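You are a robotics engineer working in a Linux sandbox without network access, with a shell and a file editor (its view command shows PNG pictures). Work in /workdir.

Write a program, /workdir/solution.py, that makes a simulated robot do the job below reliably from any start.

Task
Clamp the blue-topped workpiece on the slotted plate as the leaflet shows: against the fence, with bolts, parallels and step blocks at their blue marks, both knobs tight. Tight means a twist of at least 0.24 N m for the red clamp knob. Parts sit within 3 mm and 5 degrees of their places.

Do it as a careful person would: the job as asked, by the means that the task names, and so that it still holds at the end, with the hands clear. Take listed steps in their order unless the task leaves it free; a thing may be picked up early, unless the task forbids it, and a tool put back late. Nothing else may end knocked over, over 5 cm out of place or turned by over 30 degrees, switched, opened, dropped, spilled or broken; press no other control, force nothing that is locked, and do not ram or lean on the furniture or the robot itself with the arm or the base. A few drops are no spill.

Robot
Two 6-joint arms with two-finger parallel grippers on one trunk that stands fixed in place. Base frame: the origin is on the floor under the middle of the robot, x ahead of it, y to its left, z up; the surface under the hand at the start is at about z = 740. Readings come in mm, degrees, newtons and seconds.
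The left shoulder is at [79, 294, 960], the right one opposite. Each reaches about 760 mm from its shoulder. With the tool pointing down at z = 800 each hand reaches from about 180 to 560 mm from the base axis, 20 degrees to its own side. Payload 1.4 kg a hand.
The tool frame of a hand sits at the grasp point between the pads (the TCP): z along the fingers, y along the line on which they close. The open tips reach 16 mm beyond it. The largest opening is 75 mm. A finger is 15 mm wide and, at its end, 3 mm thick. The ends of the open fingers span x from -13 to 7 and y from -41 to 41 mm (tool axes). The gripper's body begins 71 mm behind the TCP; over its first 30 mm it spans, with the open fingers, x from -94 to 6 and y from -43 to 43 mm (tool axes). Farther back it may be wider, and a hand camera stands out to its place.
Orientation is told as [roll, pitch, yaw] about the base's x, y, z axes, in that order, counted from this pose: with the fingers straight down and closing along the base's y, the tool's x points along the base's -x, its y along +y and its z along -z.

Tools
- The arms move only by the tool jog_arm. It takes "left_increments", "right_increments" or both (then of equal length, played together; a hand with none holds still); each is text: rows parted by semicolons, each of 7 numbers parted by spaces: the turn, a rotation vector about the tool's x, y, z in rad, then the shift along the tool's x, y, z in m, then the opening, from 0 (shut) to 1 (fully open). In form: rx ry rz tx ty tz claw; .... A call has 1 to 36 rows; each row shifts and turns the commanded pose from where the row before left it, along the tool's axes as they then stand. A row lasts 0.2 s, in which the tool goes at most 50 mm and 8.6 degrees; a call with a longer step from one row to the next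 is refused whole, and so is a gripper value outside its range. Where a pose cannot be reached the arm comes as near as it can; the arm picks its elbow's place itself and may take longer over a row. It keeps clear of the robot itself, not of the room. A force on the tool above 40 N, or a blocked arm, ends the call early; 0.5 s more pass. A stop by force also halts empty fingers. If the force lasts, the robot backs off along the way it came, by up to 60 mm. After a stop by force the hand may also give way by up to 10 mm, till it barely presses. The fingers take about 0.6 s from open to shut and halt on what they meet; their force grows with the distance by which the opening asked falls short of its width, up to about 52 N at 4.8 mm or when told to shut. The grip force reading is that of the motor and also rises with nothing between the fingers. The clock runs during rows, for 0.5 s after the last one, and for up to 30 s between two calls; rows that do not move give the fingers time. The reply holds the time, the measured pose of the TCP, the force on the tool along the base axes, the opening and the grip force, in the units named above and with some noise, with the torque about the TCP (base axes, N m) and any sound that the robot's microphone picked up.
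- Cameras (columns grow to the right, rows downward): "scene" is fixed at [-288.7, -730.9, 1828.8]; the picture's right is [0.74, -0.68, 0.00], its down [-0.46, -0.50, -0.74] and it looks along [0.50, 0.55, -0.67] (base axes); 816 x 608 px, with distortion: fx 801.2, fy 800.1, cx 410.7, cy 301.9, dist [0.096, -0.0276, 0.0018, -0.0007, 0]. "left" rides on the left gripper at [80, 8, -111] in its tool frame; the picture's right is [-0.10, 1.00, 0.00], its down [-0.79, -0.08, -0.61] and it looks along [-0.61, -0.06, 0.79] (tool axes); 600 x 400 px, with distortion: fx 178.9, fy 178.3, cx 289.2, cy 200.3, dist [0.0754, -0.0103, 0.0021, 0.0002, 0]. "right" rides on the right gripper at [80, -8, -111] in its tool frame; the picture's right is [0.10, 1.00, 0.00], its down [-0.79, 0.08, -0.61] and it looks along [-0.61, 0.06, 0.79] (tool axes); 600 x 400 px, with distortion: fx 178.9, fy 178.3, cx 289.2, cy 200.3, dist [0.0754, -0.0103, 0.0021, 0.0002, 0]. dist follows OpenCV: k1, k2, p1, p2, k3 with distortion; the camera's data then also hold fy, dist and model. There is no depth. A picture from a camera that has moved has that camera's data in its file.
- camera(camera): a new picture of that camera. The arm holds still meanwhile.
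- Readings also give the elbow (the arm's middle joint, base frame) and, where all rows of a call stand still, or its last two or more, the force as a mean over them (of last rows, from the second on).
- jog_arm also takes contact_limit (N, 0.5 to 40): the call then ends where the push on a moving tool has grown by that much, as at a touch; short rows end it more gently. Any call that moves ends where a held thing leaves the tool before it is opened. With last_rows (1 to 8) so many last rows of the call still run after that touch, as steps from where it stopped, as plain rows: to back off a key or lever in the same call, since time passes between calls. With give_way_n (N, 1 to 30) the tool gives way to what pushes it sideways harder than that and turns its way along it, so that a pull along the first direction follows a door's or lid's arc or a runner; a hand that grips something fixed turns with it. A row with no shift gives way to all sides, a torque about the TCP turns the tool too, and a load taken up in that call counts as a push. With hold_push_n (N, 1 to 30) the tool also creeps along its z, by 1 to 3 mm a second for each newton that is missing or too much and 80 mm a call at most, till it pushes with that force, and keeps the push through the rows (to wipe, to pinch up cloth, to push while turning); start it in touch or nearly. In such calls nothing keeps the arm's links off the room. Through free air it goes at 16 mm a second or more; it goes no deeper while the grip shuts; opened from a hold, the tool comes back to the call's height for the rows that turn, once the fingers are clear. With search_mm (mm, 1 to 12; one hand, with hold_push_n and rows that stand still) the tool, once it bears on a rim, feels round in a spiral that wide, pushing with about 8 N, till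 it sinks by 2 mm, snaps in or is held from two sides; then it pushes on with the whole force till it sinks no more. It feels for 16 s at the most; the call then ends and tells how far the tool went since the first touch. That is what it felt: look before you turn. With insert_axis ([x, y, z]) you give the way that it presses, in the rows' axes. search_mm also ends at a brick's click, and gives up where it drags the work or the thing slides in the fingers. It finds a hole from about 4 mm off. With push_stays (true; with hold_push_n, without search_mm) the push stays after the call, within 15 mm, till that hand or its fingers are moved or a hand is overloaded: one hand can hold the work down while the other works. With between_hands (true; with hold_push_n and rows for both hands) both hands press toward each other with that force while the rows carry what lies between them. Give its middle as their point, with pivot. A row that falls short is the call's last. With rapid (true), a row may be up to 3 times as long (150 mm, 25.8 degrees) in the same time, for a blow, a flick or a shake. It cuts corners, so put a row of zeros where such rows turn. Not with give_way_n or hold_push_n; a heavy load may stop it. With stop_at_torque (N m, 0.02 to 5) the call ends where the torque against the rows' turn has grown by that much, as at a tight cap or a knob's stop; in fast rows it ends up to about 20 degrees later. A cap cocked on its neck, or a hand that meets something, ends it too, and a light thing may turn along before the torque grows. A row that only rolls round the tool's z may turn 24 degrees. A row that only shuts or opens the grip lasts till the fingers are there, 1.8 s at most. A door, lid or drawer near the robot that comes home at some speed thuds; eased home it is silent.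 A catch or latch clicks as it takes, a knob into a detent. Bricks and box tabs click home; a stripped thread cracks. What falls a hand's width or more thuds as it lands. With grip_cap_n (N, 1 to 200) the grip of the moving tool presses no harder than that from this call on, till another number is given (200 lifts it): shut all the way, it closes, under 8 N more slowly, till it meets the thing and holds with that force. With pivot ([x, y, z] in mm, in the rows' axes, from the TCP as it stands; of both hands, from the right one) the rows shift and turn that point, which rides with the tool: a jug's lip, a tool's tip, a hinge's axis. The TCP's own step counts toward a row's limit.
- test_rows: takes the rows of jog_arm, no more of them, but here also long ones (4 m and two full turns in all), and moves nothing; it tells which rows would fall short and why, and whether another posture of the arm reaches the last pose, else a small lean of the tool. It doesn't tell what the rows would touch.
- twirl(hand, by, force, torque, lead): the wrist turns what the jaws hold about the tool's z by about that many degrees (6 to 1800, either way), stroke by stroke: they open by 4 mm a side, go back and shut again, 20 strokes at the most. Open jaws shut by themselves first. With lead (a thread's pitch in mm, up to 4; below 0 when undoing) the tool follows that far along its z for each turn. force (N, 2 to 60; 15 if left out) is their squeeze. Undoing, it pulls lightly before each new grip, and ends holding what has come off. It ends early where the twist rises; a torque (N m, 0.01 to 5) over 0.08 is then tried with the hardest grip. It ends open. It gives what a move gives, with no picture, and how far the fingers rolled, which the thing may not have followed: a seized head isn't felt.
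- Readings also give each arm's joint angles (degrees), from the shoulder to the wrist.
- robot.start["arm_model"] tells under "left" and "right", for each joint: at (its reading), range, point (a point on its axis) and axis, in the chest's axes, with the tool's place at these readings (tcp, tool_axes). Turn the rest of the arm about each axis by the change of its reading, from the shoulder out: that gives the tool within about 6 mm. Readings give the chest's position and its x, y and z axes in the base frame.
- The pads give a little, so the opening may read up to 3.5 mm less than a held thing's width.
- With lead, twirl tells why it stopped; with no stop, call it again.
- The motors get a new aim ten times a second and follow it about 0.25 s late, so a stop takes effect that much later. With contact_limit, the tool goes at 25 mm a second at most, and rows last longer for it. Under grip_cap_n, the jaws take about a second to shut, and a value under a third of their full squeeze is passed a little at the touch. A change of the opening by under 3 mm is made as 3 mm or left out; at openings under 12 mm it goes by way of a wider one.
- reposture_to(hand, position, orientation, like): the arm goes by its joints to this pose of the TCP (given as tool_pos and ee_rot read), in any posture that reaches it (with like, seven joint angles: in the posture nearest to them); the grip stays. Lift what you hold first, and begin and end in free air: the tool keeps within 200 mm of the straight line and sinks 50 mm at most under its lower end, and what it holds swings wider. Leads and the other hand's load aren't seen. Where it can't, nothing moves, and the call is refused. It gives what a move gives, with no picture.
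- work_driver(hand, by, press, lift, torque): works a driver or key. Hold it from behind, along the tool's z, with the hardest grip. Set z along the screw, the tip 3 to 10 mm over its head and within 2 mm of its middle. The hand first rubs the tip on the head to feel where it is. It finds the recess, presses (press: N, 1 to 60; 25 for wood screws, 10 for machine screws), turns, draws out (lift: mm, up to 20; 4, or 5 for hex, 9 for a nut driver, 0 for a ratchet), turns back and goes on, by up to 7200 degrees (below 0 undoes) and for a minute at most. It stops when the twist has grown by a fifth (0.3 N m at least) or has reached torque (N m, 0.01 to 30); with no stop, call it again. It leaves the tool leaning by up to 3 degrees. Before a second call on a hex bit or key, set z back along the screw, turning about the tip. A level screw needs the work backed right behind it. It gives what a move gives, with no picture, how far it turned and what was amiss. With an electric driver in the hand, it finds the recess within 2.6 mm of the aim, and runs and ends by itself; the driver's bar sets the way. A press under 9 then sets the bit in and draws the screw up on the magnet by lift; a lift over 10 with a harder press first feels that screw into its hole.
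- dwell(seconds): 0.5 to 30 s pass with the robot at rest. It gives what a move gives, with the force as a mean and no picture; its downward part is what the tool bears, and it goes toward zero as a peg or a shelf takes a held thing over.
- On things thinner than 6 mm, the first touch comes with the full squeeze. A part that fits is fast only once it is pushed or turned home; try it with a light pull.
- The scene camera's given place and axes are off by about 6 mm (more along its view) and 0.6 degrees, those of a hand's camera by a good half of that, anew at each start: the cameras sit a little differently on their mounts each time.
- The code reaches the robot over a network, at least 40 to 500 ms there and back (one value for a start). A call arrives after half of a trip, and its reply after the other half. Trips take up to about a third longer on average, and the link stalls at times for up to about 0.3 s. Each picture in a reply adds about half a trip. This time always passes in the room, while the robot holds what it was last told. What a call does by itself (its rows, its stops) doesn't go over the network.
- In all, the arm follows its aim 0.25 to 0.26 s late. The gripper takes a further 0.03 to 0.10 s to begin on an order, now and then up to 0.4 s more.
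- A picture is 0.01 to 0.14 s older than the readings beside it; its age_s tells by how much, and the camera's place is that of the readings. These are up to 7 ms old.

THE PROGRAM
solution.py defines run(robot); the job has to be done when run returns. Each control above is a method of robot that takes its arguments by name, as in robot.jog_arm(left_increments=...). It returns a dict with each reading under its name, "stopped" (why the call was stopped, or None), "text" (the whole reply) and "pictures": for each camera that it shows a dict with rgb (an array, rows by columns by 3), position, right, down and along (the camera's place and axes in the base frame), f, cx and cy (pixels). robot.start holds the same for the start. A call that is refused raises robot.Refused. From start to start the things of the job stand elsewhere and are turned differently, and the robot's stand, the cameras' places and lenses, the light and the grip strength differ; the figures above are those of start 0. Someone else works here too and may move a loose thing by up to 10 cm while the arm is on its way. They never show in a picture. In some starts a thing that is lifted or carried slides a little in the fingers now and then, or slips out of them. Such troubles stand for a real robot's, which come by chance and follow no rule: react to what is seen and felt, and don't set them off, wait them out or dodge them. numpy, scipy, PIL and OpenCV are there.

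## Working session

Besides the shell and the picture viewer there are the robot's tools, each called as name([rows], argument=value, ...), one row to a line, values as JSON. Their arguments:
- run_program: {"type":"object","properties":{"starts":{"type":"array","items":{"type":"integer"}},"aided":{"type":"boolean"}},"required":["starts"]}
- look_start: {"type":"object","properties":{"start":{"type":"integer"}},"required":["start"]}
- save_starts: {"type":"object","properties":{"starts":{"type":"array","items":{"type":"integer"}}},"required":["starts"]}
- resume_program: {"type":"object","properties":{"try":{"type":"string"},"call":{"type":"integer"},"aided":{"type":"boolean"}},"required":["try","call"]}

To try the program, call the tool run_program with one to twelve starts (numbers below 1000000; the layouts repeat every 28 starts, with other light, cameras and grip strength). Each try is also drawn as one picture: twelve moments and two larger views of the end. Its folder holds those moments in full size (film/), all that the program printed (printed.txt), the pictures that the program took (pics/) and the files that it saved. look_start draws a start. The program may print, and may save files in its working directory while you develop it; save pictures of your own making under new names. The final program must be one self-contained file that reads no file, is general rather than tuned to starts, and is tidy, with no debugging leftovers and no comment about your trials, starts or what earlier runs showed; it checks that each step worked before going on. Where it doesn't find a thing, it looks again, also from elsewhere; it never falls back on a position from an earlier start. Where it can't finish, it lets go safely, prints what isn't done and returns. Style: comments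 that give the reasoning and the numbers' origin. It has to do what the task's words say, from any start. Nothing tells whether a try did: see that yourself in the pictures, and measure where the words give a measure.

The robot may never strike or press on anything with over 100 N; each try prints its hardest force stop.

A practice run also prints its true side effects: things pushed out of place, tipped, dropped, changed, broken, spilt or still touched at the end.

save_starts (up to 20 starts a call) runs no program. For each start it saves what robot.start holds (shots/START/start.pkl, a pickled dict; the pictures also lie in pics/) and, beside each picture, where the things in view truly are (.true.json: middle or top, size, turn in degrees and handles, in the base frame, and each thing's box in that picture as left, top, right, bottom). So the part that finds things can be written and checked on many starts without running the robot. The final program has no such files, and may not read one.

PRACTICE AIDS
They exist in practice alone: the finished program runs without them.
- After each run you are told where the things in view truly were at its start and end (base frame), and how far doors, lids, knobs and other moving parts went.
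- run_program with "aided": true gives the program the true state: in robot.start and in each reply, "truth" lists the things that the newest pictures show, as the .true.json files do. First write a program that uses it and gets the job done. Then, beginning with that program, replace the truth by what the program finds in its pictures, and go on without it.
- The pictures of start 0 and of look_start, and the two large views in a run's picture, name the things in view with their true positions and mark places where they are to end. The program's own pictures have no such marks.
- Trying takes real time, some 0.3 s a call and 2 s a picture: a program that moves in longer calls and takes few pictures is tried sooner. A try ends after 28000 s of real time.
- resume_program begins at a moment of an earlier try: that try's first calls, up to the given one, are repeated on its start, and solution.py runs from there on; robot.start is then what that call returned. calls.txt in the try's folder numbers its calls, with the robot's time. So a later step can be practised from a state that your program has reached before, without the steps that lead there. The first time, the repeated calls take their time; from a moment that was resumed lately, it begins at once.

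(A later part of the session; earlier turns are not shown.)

run_program(starts=[424,425,426,427,428,429,430,431,432,433,434,435], aided=false)

```text
start 424: the program ran to its end; ended at 3628 s after 2434 calls; force stops 0; side effects: none; picture: runs/060_start424/film.png
truly, at the start (base frame, mm): stop fence middle [506.0, -172.0, 767.0], turned 78.0 degrees; blue-topped workpiece middle [257.0, 184.0, 750.0], turned -82.0 degrees; slot bolt middle [539.0, -178.0, 787.0], turned -93.0 degrees; short parallel middle [284.0, 367.0, 748.0], turned -139.0 degrees; tall step block middle [518.0, 260.0, 762.0], turned 134.0 degrees; strap clamp middle [545.0, 347.0, 745.0], turned -100.0 degrees; thick washer middle [389.0, -170.0, 759.0], turned -93.0 degrees; slot bolt middle [535.0, -246.0, 787.0], turned -93.0 degrees; short parallel middle [481.0, 353.0, 748.0], turned 3.0 degrees; tall step block middle [701.0, 373.0, 762.0], turned -20.0 degrees; strap clamp middle [420.0, 315.0, 745.0], turned -91.0 degrees; thick washer middle [385.0, -238.0, 759.0], turned -93.0 degrees; red clamp knob middle [240.0, -55.0, 750.0], turned -57.0 degrees; red clamp knob middle [259.0, -245.0, 750.0], turned -137.0 degrees; clamping kit board middle [427.0, -206.0, 752.0], turned -93.0 degrees; bearing cap middle [330.0, -305.0, 746.0], turned 0.0 degrees
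truly, at the end (base frame, mm): stop fence middle [432.0, 90.0, 779.0], turned 90.0 degrees; blue-topped workpiece middle [400.0, 91.0, 796.0], turned -90.0 degrees; slot bolt middle [399.0, 132.0, 795.0], turned -90.0 degrees; short parallel middle [389.0, 70.0, 778.0], turned 91.0 degrees; tall step block middle [400.0, 12.0, 792.0], turned -90.0 degrees; strap clamp middle [545.0, 347.0, 745.0], turned -100.0 degrees; thick washer middle [389.0, -170.0, 759.0], turned -93.0 degrees; slot bolt middle [400.0, 48.0, 795.0], turned -90.0 degrees; short parallel middle [386.0, 110.0, 778.0], turned -90.0 degrees; tall step block middle [701.0, 373.0, 762.0], turned -20.0 degrees; strap clamp middle [420.0, 315.0, 745.0], turned -91.0 degrees; thick washer middle [385.0, -238.0, 759.0], turned -93.0 degrees; red clamp knob middle [240.0, -55.0, 750.0], turned -57.0 degrees; red clamp knob middle [259.0, -245.0, 750.0], turned -137.0 degrees; short gib strip middle [273.0, -436.0, 751.0], turned 0.0 degrees; long gib strip middle [323.0, -448.0, 751.0], turned 0.0 degrees
Mishap: a parallel is not where it was expected.
Mishap: a parallel is not where it was expected.
Mishap: a step block was not found.
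Mishap: a step block was not found.
Mishap: a step block was not found.
Mishap: a step block was not found.
Mishap: a step block was not found.
Mishap: a step block was not found.
Mishap: a step block was not found.
Mishap: a step block was not found.
Mishap: a step block was not found.
Mishap: a step block was not found.
Not done: a step block could not be put in its place; step block not placed; strap not placed; strap not placed; washer not placed; washer not placed; knob not placed; knob not placed.

start 425: the program ran to its end; ended at 2302 s after 1683 calls; force stops 0; side effects: none; picture: runs/060_start425/film.png
truly, at the start (base frame, mm): stop fence middle [550.0, -355.0, 759.0], turned 161.0 degrees; blue-topped workpiece middle [354.0, 234.0, 750.0], turned 146.0 degrees; slot bolt middle [610.0, -238.0, 787.0], turned -90.0 degrees; short parallel middle [383.0, 123.0, 748.0], turned -63.0 degrees; tall step block middle [607.0, 135.0, 762.0], turned -7.0 degrees; strap clamp middle [537.0, 219.0, 745.0], turned -118.0 degrees; thick washer middle [460.0, -238.0, 759.0], turned -90.0 degrees; slot bolt middle [610.0, -306.0, 787.0], turned -90.0 degrees; short parallel middle [463.0, 219.0, 748.0], turned -20.0 degrees; tall step block middle [662.0, 191.0, 762.0], turned 60.0 degrees; strap clamp middle [602.0, 268.0, 745.0], turned -80.0 degrees; thick washer middle [460.0, -306.0, 759.0], turned -90.0 degrees; red clamp knob middle [358.0, -146.0, 750.0], turned -98.0 degrees; red clamp knob middle [378.0, -267.0, 758.0], turned 37.0 degrees; short gib strip middle [373.0, -536.0, 751.0], turned 0.0 degrees; long gib strip middle [423.0, -548.0, 751.0], turned 0.0 degrees
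truly, at the end (base frame, mm): stop fence middle [532.0, -10.0, 779.0], turned 90.0 degrees; blue-topped workpiece middle [500.0, -10.0, 796.0], turned 90.0 degrees; slot bolt middle [500.0, 32.0, 796.0], turned -95.0 degrees; short parallel middle [488.0, -30.0, 778.0], turned -90.0 degrees; tall step block middle [499.0, -89.0, 792.0], turned -90.0 degrees; strap clamp middle [500.0, -64.0, 811.0], turned -90.0 degrees; thick washer middle [499.0, -53.0, 818.0], turned -51.0 degrees; slot bolt middle [500.0, -53.0, 796.0], turned -95.0 degrees; short parallel middle [487.0, 10.0, 778.0], turned -90.0 degrees; tall step block middle [501.0, 68.0, 792.0], turned 91.0 degrees; strap clamp middle [500.0, 45.0, 811.0], turned 90.0 degrees; thick washer middle [500.0, 32.0, 818.0], turned -58.0 degrees; red clamp knob middle [500.0, -53.0, 830.0], turned 94.0 degrees; red clamp knob middle [500.0, 32.0, 830.0], turned 141.0 degrees; short gib strip middle [373.0, -536.0, 751.0], turned 0.0 degrees; float bowl middle [260.0, 665.0, 766.0], turned 0.0 degrees
Mishap: a step block is 4.0 mm off its place.
Mishap: the fingers missed a step block.
The workpiece is clamped.

start 426: the program ran to its end; ended at 2441 s after 1731 calls; force stops 0; side effects: none; picture: runs/060_start426/film.png
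truly, at the start (base frame, mm): stop fence middle [509.0, -311.0, 767.0], turned -96.0 degrees; blue-topped workpiece middle [369.0, 172.0, 750.0], turned 22.0 degrees; slot bolt middle [618.0, -311.0, 787.0], turned -91.0 degrees; short parallel middle [450.0, 150.0, 748.0], turned -137.0 degrees; tall step block middle [641.0, 75.0, 762.0], turned 173.0 degrees; strap clamp middle [546.0, 270.0, 745.0], turned 89.0 degrees; thick washer middle [468.0, -308.0, 759.0], turned -91.0 degrees; slot bolt middle [617.0, -379.0, 787.0], turned -91.0 degrees; short parallel middle [584.0, 190.0, 748.0], turned -93.0 degrees; tall step block middle [733.0, 207.0, 762.0], turned 105.0 degrees; strap clamp middle [671.0, 172.0, 745.0], turned -113.0 degrees; thick washer middle [467.0, -376.0, 759.0], turned -91.0 degrees; red clamp knob middle [389.0, -242.0, 750.0], turned -172.0 degrees; red clamp knob middle [332.0, -334.0, 750.0], turned 177.0 degrees; float bowl middle [260.0, 615.0, 766.0], turned 0.0 degrees; red sealing washer middle [330.0, 615.0, 758.0], turned 0.0 degrees
truly, at the end (base frame, mm): stop fence middle [532.0, -60.0, 779.0], turned -91.0 degrees; blue-topped workpiece middle [500.0, -61.0, 796.0], turned 89.0 degrees; slot bolt middle [500.0, -18.0, 796.0], turned -95.0 degrees; short parallel middle [488.0, -80.0, 778.0], turned -90.0 degrees; tall step block middle [500.0, -138.0, 792.0], turned -90.0 degrees; strap clamp middle [500.0, -6.0, 811.0], turned 89.0 degrees; thick washer middle [500.0, -103.0, 818.0], turned 49.0 degrees; slot bolt middle [500.0, -103.0, 796.0], turned -95.0 degrees; short parallel middle [486.0, -41.0, 778.0], turned -90.0 degrees; tall step block middle [500.0, 17.0, 792.0], turned 90.0 degrees; strap clamp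 middle [500.0, -115.0, 811.0], turned -91.0 degrees; thick washer middle [500.0, -17.0, 818.0], turned 125.0 degrees; red clamp knob middle [500.0, -103.0, 830.0], turned 104.0 degrees; red clamp knob middle [500.0, -18.0, 830.0], turned 5.0 degrees; short gib strip middle [373.0, -586.0, 751.0], turned 0.0 degrees; bearing cap middle [430.0, -455.0, 746.0], turned 0.0 degrees
Mishap: a parallel is 2.0 mm off its place.
Mishap: a parallel is 2.1 mm off its place.
Mishap: a parallel is 1.9 mm off its place.
Mishap: a step block met something before it was down.
The workpiece is clamped.

start 427: the program ran to its end; ended at 2128 s after 1538 calls; force stops 0; side effects: none; picture: runs/060_start427/film.png
truly, at the start (base frame, mm): stop fence middle [455.0, -243.0, 767.0], turned 92.0 degrees; blue-topped workpiece middle [246.0, 243.0, 750.0], turned 174.0 degrees; slot bolt middle [510.0, -238.0, 787.0], turned -90.0 degrees; short parallel middle [316.0, 170.0, 748.0], turned -45.0 degrees; tall step block middle [584.0, 229.0, 762.0], turned -43.0 degrees; strap clamp middle [341.0, 316.0, 745.0], turned 37.0 degrees; thick washer middle [360.0, -238.0, 759.0], turned -90.0 degrees; slot bolt middle [510.0, -306.0, 787.0], turned -90.0 degrees; short parallel middle [349.0, 257.0, 748.0], turned -91.0 degrees; tall step block middle [579.0, 296.0, 762.0], turned 6.0 degrees; strap clamp middle [500.0, 218.0, 745.0], turned 113.0 degrees; thick washer middle [360.0, -306.0, 759.0], turned -90.0 degrees; red clamp knob middle [254.0, -113.0, 750.0], turned 171.0 degrees; red clamp knob middle [268.0, -348.0, 750.0], turned 118.0 degrees; clamping kit board middle [400.0, -272.0, 752.0], turned -90.0 degrees; bearing cap middle [330.0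, -405.0, 746.0], turned 0.0 degrees
truly, at the end (base frame, mm): stop fence middle [432.0, -10.0, 779.0], turned 90.0 degrees; blue-topped workpiece middle [400.0, -11.0, 796.0], turned 90.0 degrees; slot bolt middle [400.0, 34.0, 796.0], turned -95.0 degrees; short parallel middle [388.0, -30.0, 778.0], turned -91.0 degrees; tall step block middle [400.0, -88.0, 792.0], turned -89.0 degrees; strap clamp middle [399.0, 45.0, 811.0], turned 90.0 degrees; thick washer middle [400.0, -52.0, 818.0], turned -73.0 degrees; slot bolt middle [400.0, -53.0, 796.0], turned -95.0 degrees; short parallel middle [388.0, 10.0, 778.0], turned -89.0 degrees; tall step block middle [400.0, 69.0, 792.0], turned 90.0 degrees; strap clamp middle [399.0, -64.0, 811.0], turned -90.0 degrees; thick washer middle [400.0, 33.0, 818.0], turned 58.0 degrees; red clamp knob middle [400.0, -53.0, 830.0], turned -76.0 degrees; red clamp knob middle [400.0, 34.0, 830.0], turned 129.0 degrees; short gib strip middle [273.0, -536.0, 751.0], turned 0.0 degrees; long gib strip middle [323.0, -548.0, 751.0], turned 0.0 degrees
Mishap: a step block is 5.0 mm off its place.
The workpiece is clamped.

start 428: the program ran to its end; ended at 2220 s after 1537 calls; force stops 0; side effects: none; picture: runs/060_start428/film.png
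truly, at the start (base frame, mm): stop fence middle [511.0, -93.0, 759.0], turned 176.0 degrees; blue-topped workpiece middle [306.0, 373.0, 750.0], turned -167.0 degrees; slot bolt middle [568.0, -176.0, 787.0], turned -97.0 degrees; short parallel middle [349.0, 243.0, 748.0], turned -92.0 degrees; tall step block middle [574.0, 247.0, 762.0], turned -73.0 degrees; strap clamp middle [458.0, 356.0, 745.0], turned -81.0 degrees; thick washer middle [419.0, -159.0, 759.0], turned -97.0 degrees; slot bolt middle [560.0, -244.0, 787.0], turned -97.0 degrees; short parallel middle [371.0, 299.0, 748.0], turned -123.0 degrees; tall step block middle [600.0, 315.0, 762.0], turned -91.0 degrees; strap clamp middle [515.0, 322.0, 745.0], turned -80.0 degrees; thick washer middle [411.0, -227.0, 759.0], turned -97.0 degrees; red clamp knob middle [304.0, -91.0, 750.0], turned 152.0 degrees; red clamp knob middle [311.0, -196.0, 758.0], turned 94.0 degrees; short gib strip middle [323.0, -436.0, 751.0], turned 0.0 degrees; long gib strip middle [373.0, -448.0, 751.0], turned 0.0 degrees
truly, at the end (base frame, mm): stop fence middle [482.0, 90.0, 779.0], turned 90.0 degrees; blue-topped workpiece middle [450.0, 90.0, 796.0], turned 90.0 degrees; slot bolt middle [450.0, 134.0, 796.0], turned -95.0 degrees; short parallel middle [437.0, 70.0, 778.0], turned -90.0 degrees; tall step block middle [450.0, 12.0, 792.0], turned -90.0 degrees; strap clamp middle [450.0, 144.0, 811.0], turned 90.0 degrees; thick washer middle [450.0, 47.0, 818.0], turned 75.0 degrees; slot bolt middle [450.0, 48.0, 796.0], turned -95.0 degrees; short parallel middle [438.0, 109.0, 778.0], turned -90.0 degrees; tall step block middle [451.0, 168.0, 792.0], turned 89.0 degrees; strap clamp middle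 [450.0, 36.0, 811.0], turned -90.0 degrees; thick washer middle [450.0, 133.0, 818.0], turned -60.0 degrees; red clamp knob middle [450.0, 48.0, 830.0], turned 50.0 degrees; red clamp knob middle [450.0, 133.0, 830.0], turned 21.0 degrees; short gib strip middle [323.0, -436.0, 751.0], turned 0.0 degrees; long gib strip middle [373.0, -448.0, 751.0], turned 0.0 degrees
Mishap: a step block does not sit in the fingers as it should.
Mishap: a step block is not where it was expected.
The workpiece is clamped.

start 429: the program ran to its end; ended at 2483 s after 1712 calls; force stops 0; side effects: none; picture: runs/060_start429/film.png
truly, at the start (base frame, mm): stop fence middle [571.0, -158.0, 763.0], turned -94.0 degrees; blue-topped workpiece middle [356.0, 235.0, 750.0], turned 45.0 degrees; slot bolt middle [627.0, -174.0, 787.0], turned -86.0 degrees; short parallel middle [368.0, 141.0, 748.0], turned -33.0 degrees; tall step block middle [637.0, 155.0, 762.0], turned 150.0 degrees; strap clamp middle [532.0, 274.0, 745.0], turned -86.0 degrees; thick washer middle [477.0, -184.0, 759.0], turned -86.0 degrees; slot bolt middle [632.0, -241.0, 787.0], turned -86.0 degrees; short parallel middle [451.0, 246.0, 748.0], turned -83.0 degrees; tall step block middle [760.0, 320.0, 762.0], turned 55.0 degrees; strap clamp middle [612.0, 254.0, 745.0], turned 137.0 degrees; thick washer middle [482.0, -251.0, 759.0], turned -86.0 degrees; red clamp knob middle [351.0, -57.0, 750.0], turned -36.0 degrees; red clamp knob middle [326.0, -211.0, 750.0], turned 135.0 degrees; short gib strip middle [373.0, -486.0, 751.0], turned 0.0 degrees; long gib strip middle [423.0, -498.0, 751.0], turned 0.0 degrees
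truly, at the end (base frame, mm): stop fence middle [532.0, 40.0, 779.0], turned -90.0 degrees; blue-topped workpiece middle [500.0, 41.0, 796.0], turned -90.0 degrees; slot bolt middle [500.0, 83.0, 796.0], turned -95.0 degrees; short parallel middle [488.0, 20.0, 778.0], turned -90.0 degrees; tall step block middle [500.0, -39.0, 792.0], turned -90.0 degrees; strap clamp middle [500.0, -14.0, 811.0], turned -90.0 degrees; thick washer middle [500.0, -4.0, 818.0], turned -36.0 degrees; slot bolt middle [500.0, -3.0, 796.0], turned -95.0 degrees; short parallel middle [489.0, 61.0, 778.0], turned -90.0 degrees; tall step block middle [500.0, 118.0, 792.0], turned 90.0 degrees; strap clamp middle [500.0, 93.0, 811.0], turned 91.0 degrees; thick washer middle [500.0, 82.0, 818.0], turned -115.0 degrees; red clamp knob middle [500.0, -3.0, 830.0], turned -172.0 degrees; red clamp knob middle [500.0, 83.0, 830.0], turned 52.0 degrees; short gib strip middle [373.0, -486.0, 751.0], turned 0.0 degrees; long gib strip middle [423.0, -498.0, 751.0], turned 0.0 degrees
Mishap: a parallel is 2.5 mm off its place.
Mishap: a step block is 1.5 mm off its place.
Mishap: a step block is 2.4 mm off its place.
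The workpiece is clamped.

start 430: the program ran to its end; ended at 2362 s after 1454 calls; force stops 0; side effects: none; picture: runs/060_start430/film.png
truly, at the start (base frame, mm): stop fence middle [477.0, -211.0, 767.0], turned -24.0 degrees; blue-topped workpiece middle [321.0, 348.0, 750.0], turned -125.0 degrees; slot bolt middle [560.0, -138.0, 787.0], turned -90.0 degrees; short parallel middle [305.0, 251.0, 748.0], turned -58.0 degrees; tall step block middle [579.0, 207.0, 762.0], turned -149.0 degrees; strap clamp middle [498.0, 352.0, 745.0], turned -82.0 degrees; thick washer middle [410.0, -138.0, 759.0], turned -90.0 degrees; slot bolt middle [560.0, -206.0, 787.0], turned -90.0 degrees; short parallel middle [411.0, 372.0, 748.0], turned 105.0 degrees; tall step block middle [593.0, 329.0, 762.0], turned 180.0 degrees; strap clamp middle [543.0, 343.0, 745.0], turned -90.0 degrees; thick washer middle [410.0, -206.0, 759.0], turned -90.0 degrees; red clamp knob middle [307.0, -10.0, 750.0], turned 123.0 degrees; red clamp knob middle [307.0, -279.0, 750.0], turned -137.0 degrees; short gib strip middle [323.0, -436.0, 751.0], turned 0.0 degrees; long gib strip middle [373.0, -448.0, 751.0], turned 0.0 degrees
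truly, at the end (base frame, mm): stop fence middle [482.0, 90.0, 779.0], turned 91.0 degrees; blue-topped workpiece middle [450.0, 90.0, 796.0], turned 91.0 degrees; slot bolt middle [450.0, 135.0, 796.0], turned -95.0 degrees; short parallel middle [439.0, 71.0, 778.0], turned -88.0 degrees; tall step block middle [449.0, 12.0, 792.0], turned -90.0 degrees; strap clamp middle [450.0, 36.0, 811.0], turned -90.0 degrees; thick washer middle [449.0, 48.0, 818.0], turned -28.0 degrees; slot bolt middle [450.0, 48.0, 796.0], turned -95.0 degrees; short parallel middle [439.0, 110.0, 778.0], turned 90.0 degrees; tall step block middle [450.0, 168.0, 792.0], turned 90.0 degrees; strap clamp middle [450.0, 144.0, 811.0], turned 91.0 degrees; thick washer middle [450.0, 134.0, 818.0], turned -56.0 degrees; red clamp knob middle [450.0, 48.0, 830.0], turned -179.0 degrees; red clamp knob middle [450.0, 135.0, 830.0], turned -122.0 degrees; short gib strip middle [323.0, -436.0, 751.0], turned 0.0 degrees; long gib strip middle [373.0, -448.0, 751.0], turned 0.0 degrees
Mishap: a parallel is 2.0 mm off its place.
Mishap: a parallel is 1.9 mm off its place.
The workpiece is clamped.

start 431: the program ran to its end; ended at 2788 s after 1711 calls; force stops 0; side effects: none; picture: runs/060_start431/film.png
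truly, at the start (base frame, mm): stop fence middle [446.0, -131.0, 759.0], turned -47.0 degrees; blue-topped workpiece middle [282.0, 286.0, 750.0], turned -65.0 degrees; slot bolt middle [524.0, -220.0, 787.0], turned -93.0 degrees; short parallel middle [364.0, 286.0, 748.0], turned 145.0 degrees; tall step block middle [536.0, 201.0, 762.0], turned 56.0 degrees; strap clamp middle [444.0, 323.0, 745.0], turned -81.0 degrees; thick washer middle [374.0, -212.0, 759.0], turned -93.0 degrees; slot bolt middle [520.0, -288.0, 787.0], turned -93.0 degrees; short parallel middle [371.0, 362.0, 748.0], turned -109.0 degrees; tall step block middle [614.0, 313.0, 762.0], turned -35.0 degrees; strap clamp middle [505.0, 307.0, 745.0], turned -79.0 degrees; thick washer middle [371.0, -280.0, 759.0], turned -93.0 degrees; red clamp knob middle [301.0, -144.0, 750.0], turned 164.0 degrees; red clamp knob middle [237.0, -243.0, 750.0], turned -69.0 degrees; clamping kit board middle [412.0, -248.0, 752.0], turned -93.0 degrees; bearing cap middle [330.0, -355.0, 746.0], turned 0.0 degrees
truly, at the end (base frame, mm): stop fence middle [432.0, 40.0, 779.0], turned 89.0 degrees; blue-topped workpiece middle [399.0, 39.0, 796.0], turned -91.0 degrees; slot bolt middle [400.0, 84.0, 796.0], turned -95.0 degrees; short parallel middle [388.0, 19.0, 778.0], turned 90.0 degrees; tall step block middle [400.0, -39.0, 792.0], turned -90.0 degrees; strap clamp middle [400.0, 94.0, 811.0], turned 90.0 degrees; thick washer middle [399.0, -2.0, 818.0], turned 114.0 degrees; slot bolt middle [400.0, -2.0, 796.0], turned -95.0 degrees; short parallel middle [389.0, 59.0, 778.0], turned -89.0 degrees; tall step block middle [401.0, 118.0, 792.0], turned 90.0 degrees; strap clamp middle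 [400.0, -15.0, 811.0], turned -89.0 degrees; thick washer middle [400.0, 84.0, 818.0], turned -22.0 degrees; red clamp knob middle [400.0, -2.0, 830.0], turned -89.0 degrees; red clamp knob middle [400.0, 84.0, 830.0], turned 89.0 degrees; short gib strip middle [273.0, -486.0, 751.0], turned 0.0 degrees; long gib strip middle [323.0, -498.0, 751.0], turned 0.0 degrees
Mishap: the left arm was stopped (stopped in row 11 (left hand): the held thing left the tool; the commanded pose is now the measured one).
Mishap: a workpiece is 2.1 mm off its place.
Mishap: a step block is 2.8 mm off its place.
Mishap: a strap is 2.5 mm off its place.
The workpiece is clamped.

start 432: the program ran to its end; ended at 2484 s after 1721 calls; force stops 0; side effects: none; picture: runs/060_start432/film.png
truly, at the start (base frame, mm): stop fence middle [568.0, -364.0, 755.0], turned -96.0 degrees; blue-topped workpiece middle [362.0, 228.0, 750.0], turned -158.0 degrees; slot bolt middle [610.0, -288.0, 787.0], turned -90.0 degrees; short parallel middle [398.0, 134.0, 748.0], turned 131.0 degrees; tall step block middle [623.0, -27.0, 762.0], turned 97.0 degrees; strap clamp middle [501.0, 152.0, 745.0], turned 168.0 degrees; thick washer middle [460.0, -288.0, 759.0], turned -90.0 degrees; slot bolt middle [610.0, -356.0, 787.0], turned -90.0 degrees; short parallel middle [621.0, 98.0, 748.0], turned -75.0 degrees; tall step block middle [674.0, 197.0, 762.0], turned 140.0 degrees; strap clamp middle [602.0, 207.0, 745.0], turned -94.0 degrees; thick washer middle [460.0, -356.0, 759.0], turned -90.0 degrees; red clamp knob middle [402.0, -221.0, 750.0], turned -112.0 degrees; red clamp knob middle [361.0, -462.0, 750.0], turned 50.0 degrees; float bowl middle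 [260.0, 615.0, 766.0], turned 0.0 degrees; clamping kit board middle [500.0, -322.0, 752.0], turned -90.0 degrees
truly, at the end (base frame, mm): stop fence middle [532.0, -60.0, 779.0], turned -90.0 degrees; blue-topped workpiece middle [500.0, -61.0, 796.0], turned -90.0 degrees; slot bolt middle [500.0, -18.0, 796.0], turned -95.0 degrees; short parallel middle [488.0, -40.0, 778.0], turned 89.0 degrees; tall step block middle [500.0, -138.0, 792.0], turned -89.0 degrees; strap clamp middle [500.0, -113.0, 811.0], turned -90.0 degrees; thick washer middle [500.0, -103.0, 818.0], turned 109.0 degrees; slot bolt middle [500.0, -103.0, 796.0], turned -95.0 degrees; short parallel middle [489.0, -80.0, 778.0], turned -89.0 degrees; tall step block middle [501.0, 19.0, 792.0], turned 90.0 degrees; strap clamp middle [500.0, -6.0, 811.0], turned 89.0 degrees; thick washer middle [500.0, -18.0, 818.0], turned -58.0 degrees; red clamp knob middle [500.0, -103.0, 830.0], turned 100.0 degrees; red clamp knob middle [500.0, -18.0, 830.0], turned -90.0 degrees; short gib strip middle [373.0, -586.0, 751.0], turned 0.0 degrees; bearing cap middle [430.0, -455.0, 746.0], turned 0.0 degrees
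Mishap: the right arm was stopped (stopped in row 21 (right hand): the held thing left the tool; the commanded pose is now the measured one).
The workpiece is clamped.

start 433: the program ran to its end; ended at 2265 s after 1489 calls; force stops 0; side effects: none; picture: runs/060_start433/film.png
truly, at the start (base frame, mm): stop fence middle [462.0, -245.0, 767.0], turned -6.0 degrees; blue-topped workpiece middle [265.0, 211.0, 750.0], turned -73.0 degrees; slot bolt middle [532.0, -243.0, 787.0], turned -85.0 degrees; short parallel middle [382.0, 161.0, 748.0], turned -40.0 degrees; tall step block middle [531.0, -21.0, 762.0], turned -160.0 degrees; strap clamp middle [449.0, 145.0, 745.0], turned 93.0 degrees; thick washer middle [383.0, -257.0, 759.0], turned -85.0 degrees; slot bolt middle [538.0, -311.0, 787.0], turned -85.0 degrees; short parallel middle [354.0, 230.0, 748.0], turned -64.0 degrees; tall step block middle [545.0, 240.0, 762.0], turned -87.0 degrees; strap clamp middle [604.0, 216.0, 745.0], turned -73.0 degrees; thick washer middle [389.0, -324.0, 759.0], turned -85.0 degrees; red clamp knob middle [230.0, -239.0, 750.0], turned -121.0 degrees; red clamp knob middle [269.0, -401.0, 750.0], turned 75.0 degrees; clamping kit board middle [426.0, -287.0, 752.0], turned -85.0 degrees; bearing cap middle [330.0, -455.0, 746.0], turned 0.0 degrees
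truly, at the end (base frame, mm): stop fence middle [432.0, -60.0, 779.0], turned -90.0 degrees; blue-topped workpiece middle [400.0, -60.0, 796.0], turned -90.0 degrees; slot bolt middle [400.0, -17.0, 796.0], turned -95.0 degrees; short parallel middle [389.0, -81.0, 778.0], turned -90.0 degrees; tall step block middle [400.0, -139.0, 792.0], turned -90.0 degrees; strap clamp middle [400.0, -114.0, 811.0], turned -90.0 degrees; thick washer middle [399.0, -103.0, 818.0], turned -71.0 degrees; slot bolt middle [400.0, -103.0, 796.0], turned -95.0 degrees; short parallel middle [388.0, -42.0, 778.0], turned -90.0 degrees; tall step block middle [399.0, 18.0, 792.0], turned 90.0 degrees; strap clamp middle [400.0, -6.0, 811.0], turned 89.0 degrees; thick washer middle [400.0, -17.0, 818.0], turned -162.0 degrees; red clamp knob middle [400.0, -103.0, 830.0], turned 3.0 degrees; red clamp knob middle [400.0, -17.0, 830.0], turned -65.0 degrees; bearing cap middle [330.0, -455.0, 746.0], turned 0.0 degrees; short gib strip middle [273.0, -586.0, 751.0], turned 0.0 degrees
The workpiece is clamped.

start 434: the program ran to its end; ended at 2443 s after 1578 calls; force stops 0; side effects: none; picture: runs/060_start434/film.png
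truly, at the start (base frame, mm): stop fence middle [537.0, -374.0, 759.0], turned 145.0 degrees; blue-topped workpiece middle [281.0, 230.0, 750.0], turned 146.0 degrees; slot bolt middle [537.0, -229.0, 787.0], turned -92.0 degrees; short parallel middle [259.0, 150.0, 748.0], turned -122.0 degrees; tall step block middle [523.0, 108.0, 762.0], turned -3.0 degrees; strap clamp middle [424.0, 207.0, 745.0], turned 150.0 degrees; thick washer middle [388.0, -224.0, 759.0], turned -92.0 degrees; slot bolt middle [535.0, -297.0, 787.0], turned -92.0 degrees; short parallel middle [389.0, 289.0, 748.0], turned -20.0 degrees; tall step block middle [538.0, 184.0, 762.0], turned -86.0 degrees; strap clamp middle [498.0, 271.0, 745.0], turned -86.0 degrees; thick washer middle [385.0, -292.0, 759.0], turned -92.0 degrees; red clamp knob middle [249.0, -127.0, 750.0], turned 122.0 degrees; red clamp knob middle [313.0, -290.0, 758.0], turned -92.0 degrees; clamping kit board middle [426.0, -259.0, 752.0], turned -92.0 degrees; bearing cap middle [330.0, -405.0, 746.0], turned 0.0 degrees
truly, at the end (base frame, mm): stop fence middle [432.0, -10.0, 779.0], turned 90.0 degrees; blue-topped workpiece middle [400.0, -11.0, 796.0], turned 90.0 degrees; slot bolt middle [400.0, 34.0, 796.0], turned -95.0 degrees; short parallel middle [387.0, -30.0, 778.0], turned 90.0 degrees; tall step block middle [400.0, -88.0, 792.0], turned -90.0 degrees; strap clamp middle [399.0, -64.0, 811.0], turned -89.0 degrees; thick washer middle [400.0, -52.0, 818.0], turned -52.0 degrees; slot bolt middle [400.0, -51.0, 796.0], turned -95.0 degrees; short parallel middle [388.0, 10.0, 778.0], turned -89.0 degrees; tall step block middle [400.0, 68.0, 792.0], turned 90.0 degrees; strap clamp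 middle [400.0, 44.0, 811.0], turned 90.0 degrees; thick washer middle [400.0, 33.0, 818.0], turned 29.0 degrees; red clamp knob middle [400.0, -51.0, 830.0], turned -122.0 degrees; red clamp knob middle [400.0, 34.0, 830.0], turned 133.0 degrees; short gib strip middle [273.0, -536.0, 751.0], turned 0.0 degrees; long gib strip middle [323.0, -548.0, 751.0], turned 0.0 degrees
Mishap: a step block does not sit in the fingers as it should.
Mishap: a knob is 1.9 mm off its place.
The workpiece is clamped.

start 435: the program ran to its end; ended at 2662 s after 1550 calls; force stops 0; side effects: none; picture: runs/060_start435/film.png
truly, at the start (base frame, mm): stop fence middle [555.0, -148.0, 759.0], turned 51.0 degrees; blue-topped workpiece middle [310.0, 210.0, 750.0], turned -164.0 degrees; slot bolt middle [586.0, -273.0, 787.0], turned -88.0 degrees; short parallel middle [411.0, 190.0, 748.0], turned 73.0 degrees; tall step block middle [568.0, 106.0, 762.0], turned 168.0 degrees; strap clamp middle [499.0, 239.0, 745.0], turned -92.0 degrees; thick washer middle [436.0, -279.0, 759.0], turned -88.0 degrees; slot bolt middle [588.0, -341.0, 787.0], turned -88.0 degrees; short parallel middle [356.0, 327.0, 748.0], turned 172.0 degrees; tall step block middle [673.0, 249.0, 762.0], turned 71.0 degrees; strap clamp middle [595.0, 260.0, 745.0], turned -86.0 degrees; thick washer middle [438.0, -347.0, 759.0], turned -88.0 degrees; red clamp knob middle [312.0, -188.0, 750.0], turned 176.0 degrees; red clamp knob middle [354.0, -318.0, 758.0], turned -36.0 degrees; short gib strip middle [323.0, -536.0, 751.0], turned 0.0 degrees; long gib strip middle [373.0, -548.0, 751.0], turned 0.0 degrees
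truly, at the end (base frame, mm): stop fence middle [482.0, -10.0, 779.0], turned 90.0 degrees; blue-topped workpiece middle [449.0, -11.0, 796.0], turned 90.0 degrees; slot bolt middle [450.0, 33.0, 796.0], turned -95.0 degrees; short parallel middle [439.0, -30.0, 778.0], turned 91.0 degrees; tall step block middle [450.0, -90.0, 792.0], turned -90.0 degrees; strap clamp middle [450.0, -65.0, 811.0], turned -89.0 degrees; thick washer middle [449.0, -52.0, 818.0], turned 112.0 degrees; slot bolt middle [450.0, -52.0, 796.0], turned -95.0 degrees; short parallel middle [438.0, 10.0, 778.0], turned 90.0 degrees; tall step block middle [450.0, 69.0, 792.0], turned 90.0 degrees; strap clamp middle [450.0, 44.0, 811.0], turned 89.0 degrees; thick washer middle [450.0, 32.0, 818.0], turned -6.0 degrees; red clamp knob middle [450.0, -52.0, 830.0], turned -90.0 degrees; red clamp knob middle [450.0, 32.0, 830.0], turned -92.0 degrees; short gib strip middle [323.0, -536.0, 751.0], turned 0.0 degrees; long gib strip middle [373.0, -548.0, 751.0], turned 0.0 degrees
Mishap: a strap is 2.4 mm off its place.
The workpiece is clamped.
```

```bash
cd /workdir && export OMP_NUM_THREADS=1 && cat t_state.py | head -40; cat src/45_finder.py; ls runs | grep -E "start(4|32|60|88|116|144|172|200|228|256|284|312|340|368|396)$"
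```

```text
from dev import *
import types
src=open('/workdir/exp/log.py').read()
FIX=dict(plate=PLATE,board=BOARD,leaflet=LEAFLET,beam=BEAM,tall=TALL_ZONE,lz=LEAFLET_ZONE);CALLS=[0]
exec(src[src.index('def load_state'):src.index('_do=Job.do')])
def job_at(run,check,snap=None):
    d=pickle.load(open('/workdir/shots/0/start.pkl','rb'));job=Job(types.SimpleNamespace(start=d))
    load_state(job,pickle.load(open(f'/workdir/runs/{run}/check.pkl','rb'))[check])
    if snap:
        L,get=runviews(run)
        for t,(n,p) in zip(job.bench.things,get(snap).info['things']): t.pose=p
    return job
def tilt(t): return np.degrees(np.arccos(-t[...,2,2]))


# ---------------------------------------------------------------- finding things

def level_grid(x, y, cell, height):
    x, y = np.meshgrid(np.arange(*x, cell), np.arange(*y, cell), indexing="ij")
    return np.stack([x, y, np.full(x.shape, height)], -1).astype(float)


def mosaic(views, points, paint, others=()):
    """Mean paint at a sheet of points, the nearer views weighing more, and the total weight."""
    total, weight = np.zeros((2,) + points.shape[:2], np.float32)
    for view in views:
        distance = norm(points - view.eye, axis=-1)
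        near = distance[::2, ::2] < 480  # every other cell will do for what is hidden
        near[near] = view.sees(points[::2, ::2][near], others)
        near = cv2.resize(np.uint8(near), distance.shape[::-1], interpolation=cv2.INTER_NEAREST)
        share = near * (200 / distance) ** 2
        total += share * view.painted(points, paint)
        weight += share
    return total / np.maximum(weight, 1e-6), weight


def pattern_poses(image, points, pattern, headings):
    """For each heading the pose where a flat pattern(x, y) best fits the image; best first."""
    cell = points[1, 0, 0] - points[0, 0, 0]
    sheet = level_grid((-240, 241), (-240, 241), cell, 0)
    found = []
    for heading in headings:
        x, y, _ = np.moveaxis(apply(turn(Z, -heading), sheet), -1, 0)
        match = cv2.filter2D(image, -1, pattern(x, y).astype(np.float32),
                             borderType=cv2.BORDER_CONSTANT)
        best = np.unravel_index(match.argmax(), match.shape)
        found.append((match[best], shift(*points[best]) @ turn(Z, heading)))
    return [pose for _, pose in sorted(found, key=lambda item: -item[0])]


def plate_guesses(view):
    """Likely poses of the plate, from its pattern of red slots and pockets in a bright frame."""
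    def pattern(x, y):
        x, y = abs(x), abs(y)
        sunk = (y > LAND_END) | (x < SLOT_HALF) | (abs(x - SLOT_PITCH) < SLOT_HALF)
        return (2.5 * (sunk & (x < RIM_X) & (y < RIM_Y))
                - ((x < RIM_X + RIM_WIDTH) & (y < RIM_Y + RIM_WIDTH)))

    points = level_grid((-260, 300), (-400, 400), 2.5, 0)
    vivid, weight = mosaic([view], points, lambda red, blue, light: abs(red))
    vivid = np.where(weight > 0, vivid - np.median(vivid[weight > 0]), 0).clip(-0.3, 0.3)
    return pattern_poses(vivid, points, pattern, range(-24, 25, 4))[:4]


def table_brown(views):
    """The table's colour in a camera, from the strip that runs round the plate."""
    points = level_grid((-160, 190), (-200, 300), 8, TABLE).reshape(-1, 3)
    colours = [view.colours(view.project(points[view.sees(points, [(PLATE, np.eye(4))])])[None])[0]
               for view in views]
    return np.median(log_colour(np.vstack(colours)), 0)


def flat_doubt(pose, sideways, heading, height=0.5, lean=0.2):
    """A basis for Fit, for something that lies on a level surface."""
    return np.kron(np.eye(2), pose[:3, :3].T) * [sideways, sideways, height, lean, lean, heading]


def best_fit(views, shape, guesses, basis):
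    fits = [Fit(views, shape, guess, basis) for guess in guesses]
    return max(fits, key=lambda fit: fit.support * min(fit.count, 300))


def pale_outline(views, height, margin, headings):
    """The pose of something paler than the table; margin(x, y) is the distance outside its edge."""
    def pattern(x, y):
        distance = margin(x, y)
        return -np.sign(distance) * (abs(distance) < 9)

    points = level_grid((TABLE_FRONT, 300), (TABLE_RIGHT, TABLE_LEFT), 3, height)
    light, weight = mosaic(views, points, lambda red, blue, light: light, [(PLATE, np.eye(4))])
    seen = (weight > 0).astype(np.float32)
    around = cv2.GaussianBlur(light, (0, 0), 4) / (cv2.GaussianBlur(seen, (0, 0), 4) + 1e-6)
    # Clipping lets a long faint edge count for more than a short glaring one.
    return pattern_poses(seen * (light - around).clip(-0.08, 0.08), points, pattern, headings)[0]


def find_board(views):
    best = pale_outline(views, TABLE + 8, lambda x, y: np.maximum(abs(x) - 150, abs(y) - 62),
                        range(-90, 90, 3)) @ shift(z=-8)
    return best_fit(views, BOARD, best @ turns(2), flat_doubt(best, 3, 1.5))


def find_leaflet(views):
    """The leaflet's pose, from the foot of its 436 mm wide sheet."""
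    return pale_outline(views, TABLE, lambda x, y: np.where(x < 15, np.maximum(-x, abs(y) - 218), 99),
                        range(-12, 13))


def stencil(pieces, size):
    """The cells that convex pieces (corners counted in cells from the middle) cover, and a band
    round them."""
    inside = np.zeros((size, size), np.uint8)
    for piece in pieces:
        corners = ((piece + size // 2) * 16).astype(np.int32)
        cv2.fillConvexPoly(inside, cv2.convexHull(corners), 1, shift=4)
    band = cv2.dilate(inside, np.ones((7, 7), np.uint8)) - inside
    return inside.astype(np.float32), band.astype(np.float32)


def template(inside, band):
    return inside / (inside.sum() + 1) - band / (band.sum() + 1)


class Window:
    """How much of a paint one view shows on a small screen that stands at `centre` and faces it."""

    SIZE = 72

    def __init__(self, view, centre, half, paint, others):
        self.eye, self.centre, self.cell = view.eye, centre, 2 * half / self.SIZE
        self.ahead = unit(centre - view.eye)
        right = unit(np.cross(view.pose[:3, 1], self.ahead))
        self.axes = np.array([right, np.cross(self.ahead, right)])
        steps = (np.indices((self.SIZE,) * 2)[::-1].transpose(1, 2, 0) - self.SIZE // 2) * self.cell
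        points = centre + steps @ self.axes
        # Only what is well in front of the screen can hide the part.
        nearer = points[::2, ::2].reshape(-1, 3)
        nearer = nearer + 0.4 * half * unit(view.eye - nearer)
        coarse = view.sees(nearer, others).reshape(self.SIZE // 2, -1)
        self.open = np.kron(coarse, np.ones((2, 2))).astype(np.float32)
        self.paint = view.painted(points, paint)

    def silhouette(self, pieces, pose):
        rays = [apply(pose, piece) - self.eye for piece in pieces]
        scale = norm(self.centre - self.eye) / self.cell
        return stencil([scale * r @ self.axes.T / (r @ self.ahead)[:, None] for r in rays], self.SIZE)

    def contrast(self, pieces, pose):
        """Paint inside the silhouette less paint around it, and the share that is in sight."""
        inside, band = self.silhouette(pieces, pose)
        seen = [(area * self.open).sum() + 1 for area in (inside, band)]
        means = [(area * self.open * self.paint).sum() / n for area, n in zip((inside, band), seen)]
        return means[0] - means[1], (seen[0] - 1) / (inside.sum() + 1)

    def slide(self, pieces, pose):
        """The best contrast within 10 cells of the pose, and the pose moved there on its level."""
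        image = np.pad(self.open * (self.paint - 0.3), 10)
        match = cv2.matchTemplate(image, template(*self.silhouette(pieces, pose)), cv2.TM_CCORR)
        _, score, _, best = cv2.minMaxLoc(match)
        ray = self.centre - self.eye + (np.array(best) - 10) * self.cell @ self.axes
        moved = self.eye + ray * (self.centre - self.eye)[2] / min(ray[2], -1) - self.centre
        return score, shift(*moved) @ pose


class Sighting:
    """A guess at a part's pose, refined and scored in the views that show it best."""

    def __init__(self, views, kind, guess, basis, others, odds=0.0):
        self.views = views = closest_views(views, kind.middle(guess), others)
        # The guess may be turned about the part's middle rather than about its foot.
        swing = np.cross(kind.solid.middle, np.radians(basis[3:]), axisb=0, axisc=0)
        self.fit = Fit(views, kind.solid, guess, basis + np.vstack([swing, 0 * swing]), others)
        self.kind, self.pose, self.middle = kind, self.fit.pose, kind.middle(self.fit.pose)
        self.contrast = paint_contrast(views, kind.patch(self.pose), kind.paint, self.pose, others)
        if kind.shiny:
            self.contrast += 0.5 * paint_contrast(views, kind.shiny, bright_steel, self.pose, others)
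        # Most parts stand upright, so other attitudes must be clearly better to win; most of all
        # one that leans with nothing known to lean on, or whose sides hardly show.
        if kind.levelled(self.pose)[1] > 6:
            gap = min(solid.distance(apply(inv(pose) @ self.pose, kind.skin)).min() for solid, pose in others)
            odds -= (0.1 if gap < 6 else 0.19) + 0.12 * (kind.painted is None)
        elif (self.pose @ kind.symmetry)[:, Z, Z].max() < 0.9:
            odds -= 0.08
        self.score = self.contrast + self.fit.support + odds


def closest_views(views, point, others, count=3):
    around = point + 8 * np.vstack([np.eye(3), -np.eye(2, 3)])
    ranked = sorted((norm(view.eye - point) / view.sees(around, others).mean().clip(1e-3), i)
                    for i, view in enumerate(views))
    return [views[i] for cost, i in ranked[:count] if cost < min(600, 2.2 * ranked[0][0])]


def paint_contrast(views, patch, paint, pose, others):
    corners = apply(pose, np.vstack(patch))
    half = 1.2 * norm(corners - corners.mean(0), axis=1).max() + 6
    results = [Window(view, corners.mean(0), half, paint, others).contrast(patch, pose)
               for view in views]
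    return sum(c * share for c, share in results) / max(sum(share for _, share in results), 0.6)


def crowding(views, kind, pose, others):
    """The share of the table round a part that is covered by unknown things."""
    reach = kind.solid.radius + 14
    points = level_grid((-reach, reach), (-reach, reach), 3, TABLE) + kind.middle(pose) * [1, 1, 0]
    gap = norm(points[:, :, None, :2] - apply(pose, kind.skin)[::3, :2], axis=-1).min(-1)
    covered, weight = mosaic(views, points, not_table, [*others, (kind.solid, pose)])
    ring = (gap > 5) & (gap < 14) & (weight > 0)
    return (covered[ring].sum() + 5) / (ring.sum() + 25)


def paint_spots(views, paint, patch, attitudes, points, others, count):
    """Places on a sheet of points where the paint looks like the patch does from above."""
    image, weight = mosaic(views, points, paint, others)
    image = np.where(weight > 0, image, 0.3).astype(np.float32)
    cell = points[1, 0, 0] - points[0, 0, 0]
    outlines = [[apply(pose, piece)[:, 1::-1] / cell for piece in patch] for pose in attitudes]
    match = np.max([cv2.filter2D(image, -1, template(*stencil(o, 45))) for o in outlines], 0)
    # Tall parts smear when views are merged, so a plain blot of their size counts as well.
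    width = np.ptp(np.vstack(outlines[0]), axis=0).min()
    match += cv2.GaussianBlur(image, (0, 0), width / 3) - cv2.GaussianBlur(image, (0, 0), 1.5 * width)
    peak = (match >= cv2.dilate(match, np.ones((15, 15), np.uint8))) & (match > 0.2)
    peak &= cv2.erode(np.uint8(weight > 0), np.ones((3, 3), np.uint8)) > 0
    return points[peak][np.argsort(-match[peak])[:count]]


def pose_guesses(views, kind, ground, others, spots):
    """Poses on the sheet of points `ground` whose silhouettes fit the kind's paint; best first."""
    guesses = []
    for rest in kind.rests:
        patch = kind.patch(rest)
        offset = apply(rest, np.vstack(patch)).mean(0)
        alike = (rest @ kind.symmetry @ inv(rest))[:, 2, 2] > 0.99
        attitudes = turn(Z, np.arange(0, 360 / alike.sum(), 9)) @ shift(*-offset) @ rest
        sheet = ground + [0, 0, offset[2]]
        for spot in paint_spots(views, kind.paint, patch, attitudes, sheet, others, spots):
            for view in closest_views(views, spot, others, 1):
                window = Window(view, spot, 1.2 * kind.solid.radius + 8, kind.paint, others)
                slid = [window.slide(patch, pose) for pose in shift(*spot) @ attitudes]
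                scores, poses = map(np.array, zip(*slid))
                scores *= (scores >= np.roll(scores, 1)) & (scores >= np.roll(scores, -1))
                for i in np.argsort(-scores)[:min(2, (scores > 0.25).sum())]:
                    near = closest_views(views, kind.middle(poses[i]), others)
                    guesses.append((paint_contrast(near, patch, kind.paint, poses[i], others), poses[i]))
    return [pose for _, pose in sorted(guesses, key=lambda guess: -guess[0])]


def edge_field(image, grain):
    """The edges in an image, as complex numbers of size 0 to 1. Their angles are doubled, so it
    does not matter which side is the brighter."""
    down, across = np.gradient(cv2.GaussianBlur(image, (0, 0), 0.8))
    field = (down + 1j * across) ** 2
    return field / (abs(field) + grain ** 2)


def parallels_on_plate(views, centre, half, others, expected):
    """Sightings of a parallel on the plate, whose colour it shares, by its edges alone. Along the
    slots or at their ends it is not sought, for there the lands and the rim would pass for one."""
    guesses, views = [], closest_views(views, centre * [1, 1, 0], others)
    for rest in PARALLEL.rests:
        top = apply(rest, PARALLEL.patch(rest)[0])
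        sheet = level_grid((-90, 90), (18 - LAND_END, LAND_END - 18), 1, top[0, Z])
        field = np.zeros(sheet.shape[:2], complex)
        for view in views:
            seen = view.sees(sheet.reshape(-1, 3), others).reshape(field.shape)
            field += seen * edge_field(view.painted(sheet, lambda red, blue, light: light), 0.015)
        for heading in turn(Z, np.arange(30, 151, 3)):
            rim = edge_field(stencil([apply(heading, top)[:, 1::-1]], 81)[0], 0.2)
            match = sum(cv2.filter2D(part(field), -1, part(rim)) for part in (np.real, np.imag))
            match *= (norm((sheet - centre)[..., :2], axis=-1) < half + 20) & on_plate(sheet)
            best = np.unravel_index(match.argmax(), match.shape)
            guesses += [(match[best], shift(*sheet[best][:2]) @ heading @ rest)] * int(match[best] > 0)
    poses = [pose for pose in expected if on_plate(PARALLEL.middle(pose))]
    for _, pose in sorted(guesses, key=lambda guess: -guess[0]):
        poses += [pose] * (len(poses) < 5 and not PARALLEL.matches(pose, poses))
    found = [Sighting(views, PARALLEL, pose, flat_doubt(pose, 2.5, 3), others) for pose in poses]
    # A true one has a support of 0.45 to 0.8. One that stands also half fits as if it lay.
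    for s in found:
        s.score = 2 * s.fit.support + 0.15 * min(PARALLEL.matches(s.pose, expected), 1)
        s.score -= 0.2 if abs(s.pose[Z, Z]) > 0.9 else 0.5
    return [s for s in found if abs(s.middle[Y]) < LAND_END - 14]


def look_alikes(kind, pose):
    """Poses with much the same silhouette: it hardly tells which way a knob's lobes point, or
    where a long part ends."""
    if kind is KNOB:
        return pose @ turn(Z, [-15, 15] if abs(pose[Z, Z]) > 0.99 else [22.5])
    length = {PARALLEL: shift(y=9), STRAP: shift(x=7), FENCE: shift(x=7)}
    return [pose @ length[kind], pose @ inv(length[kind])] if kind in length else []


def find(views, kind, ground, others, spots, expected=(), seats=()):
    """Sightings of parts of a kind, each at a place of its own; the best first.

    `expected` are poses from earlier sightings, `seats` those that a socket or peg prescribes.
    """
    guesses = [*expected, *pose_guesses(views, kind, ground, others, spots)[:6 + spots]]
    found = [Sighting(views, kind, pose, flat_doubt(pose, 2.5, 4, 2), others) for pose in guesses]
    for pose in [s.pose for s in sorted(found, key=lambda s: -s.score)[:4]]:
        # A part may also lean on something, or lie higher.
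        free = Sighting(views, kind, pose, flat_doubt(pose, 3, 4, 4, 9), others)
        level, lean = kind.levelled(free.pose)
        found += [Sighting(views, kind, level, flat_doubt(level, 2, 2, 2), others)] + [free] * int(lean > 6)
        found += [Sighting(views, kind, alike, flat_doubt(alike, 2.5, 4, 2), others)
                  for alike in look_alikes(kind, pose)]
    found += [Sighting(views, kind, pose, flat_doubt(pose, 1.5, 1, 1), others, 0.25) for pose in seats]
    apart = []
    for sighting in sorted(found, key=lambda sighting: -sighting.score):
        if all(norm(sighting.middle - other.middle) > 16 for other in apart):
            apart.append(sighting)
    return apart
033_start4
039_start60
040_start60
041_start88
048_start172
053_start368
```

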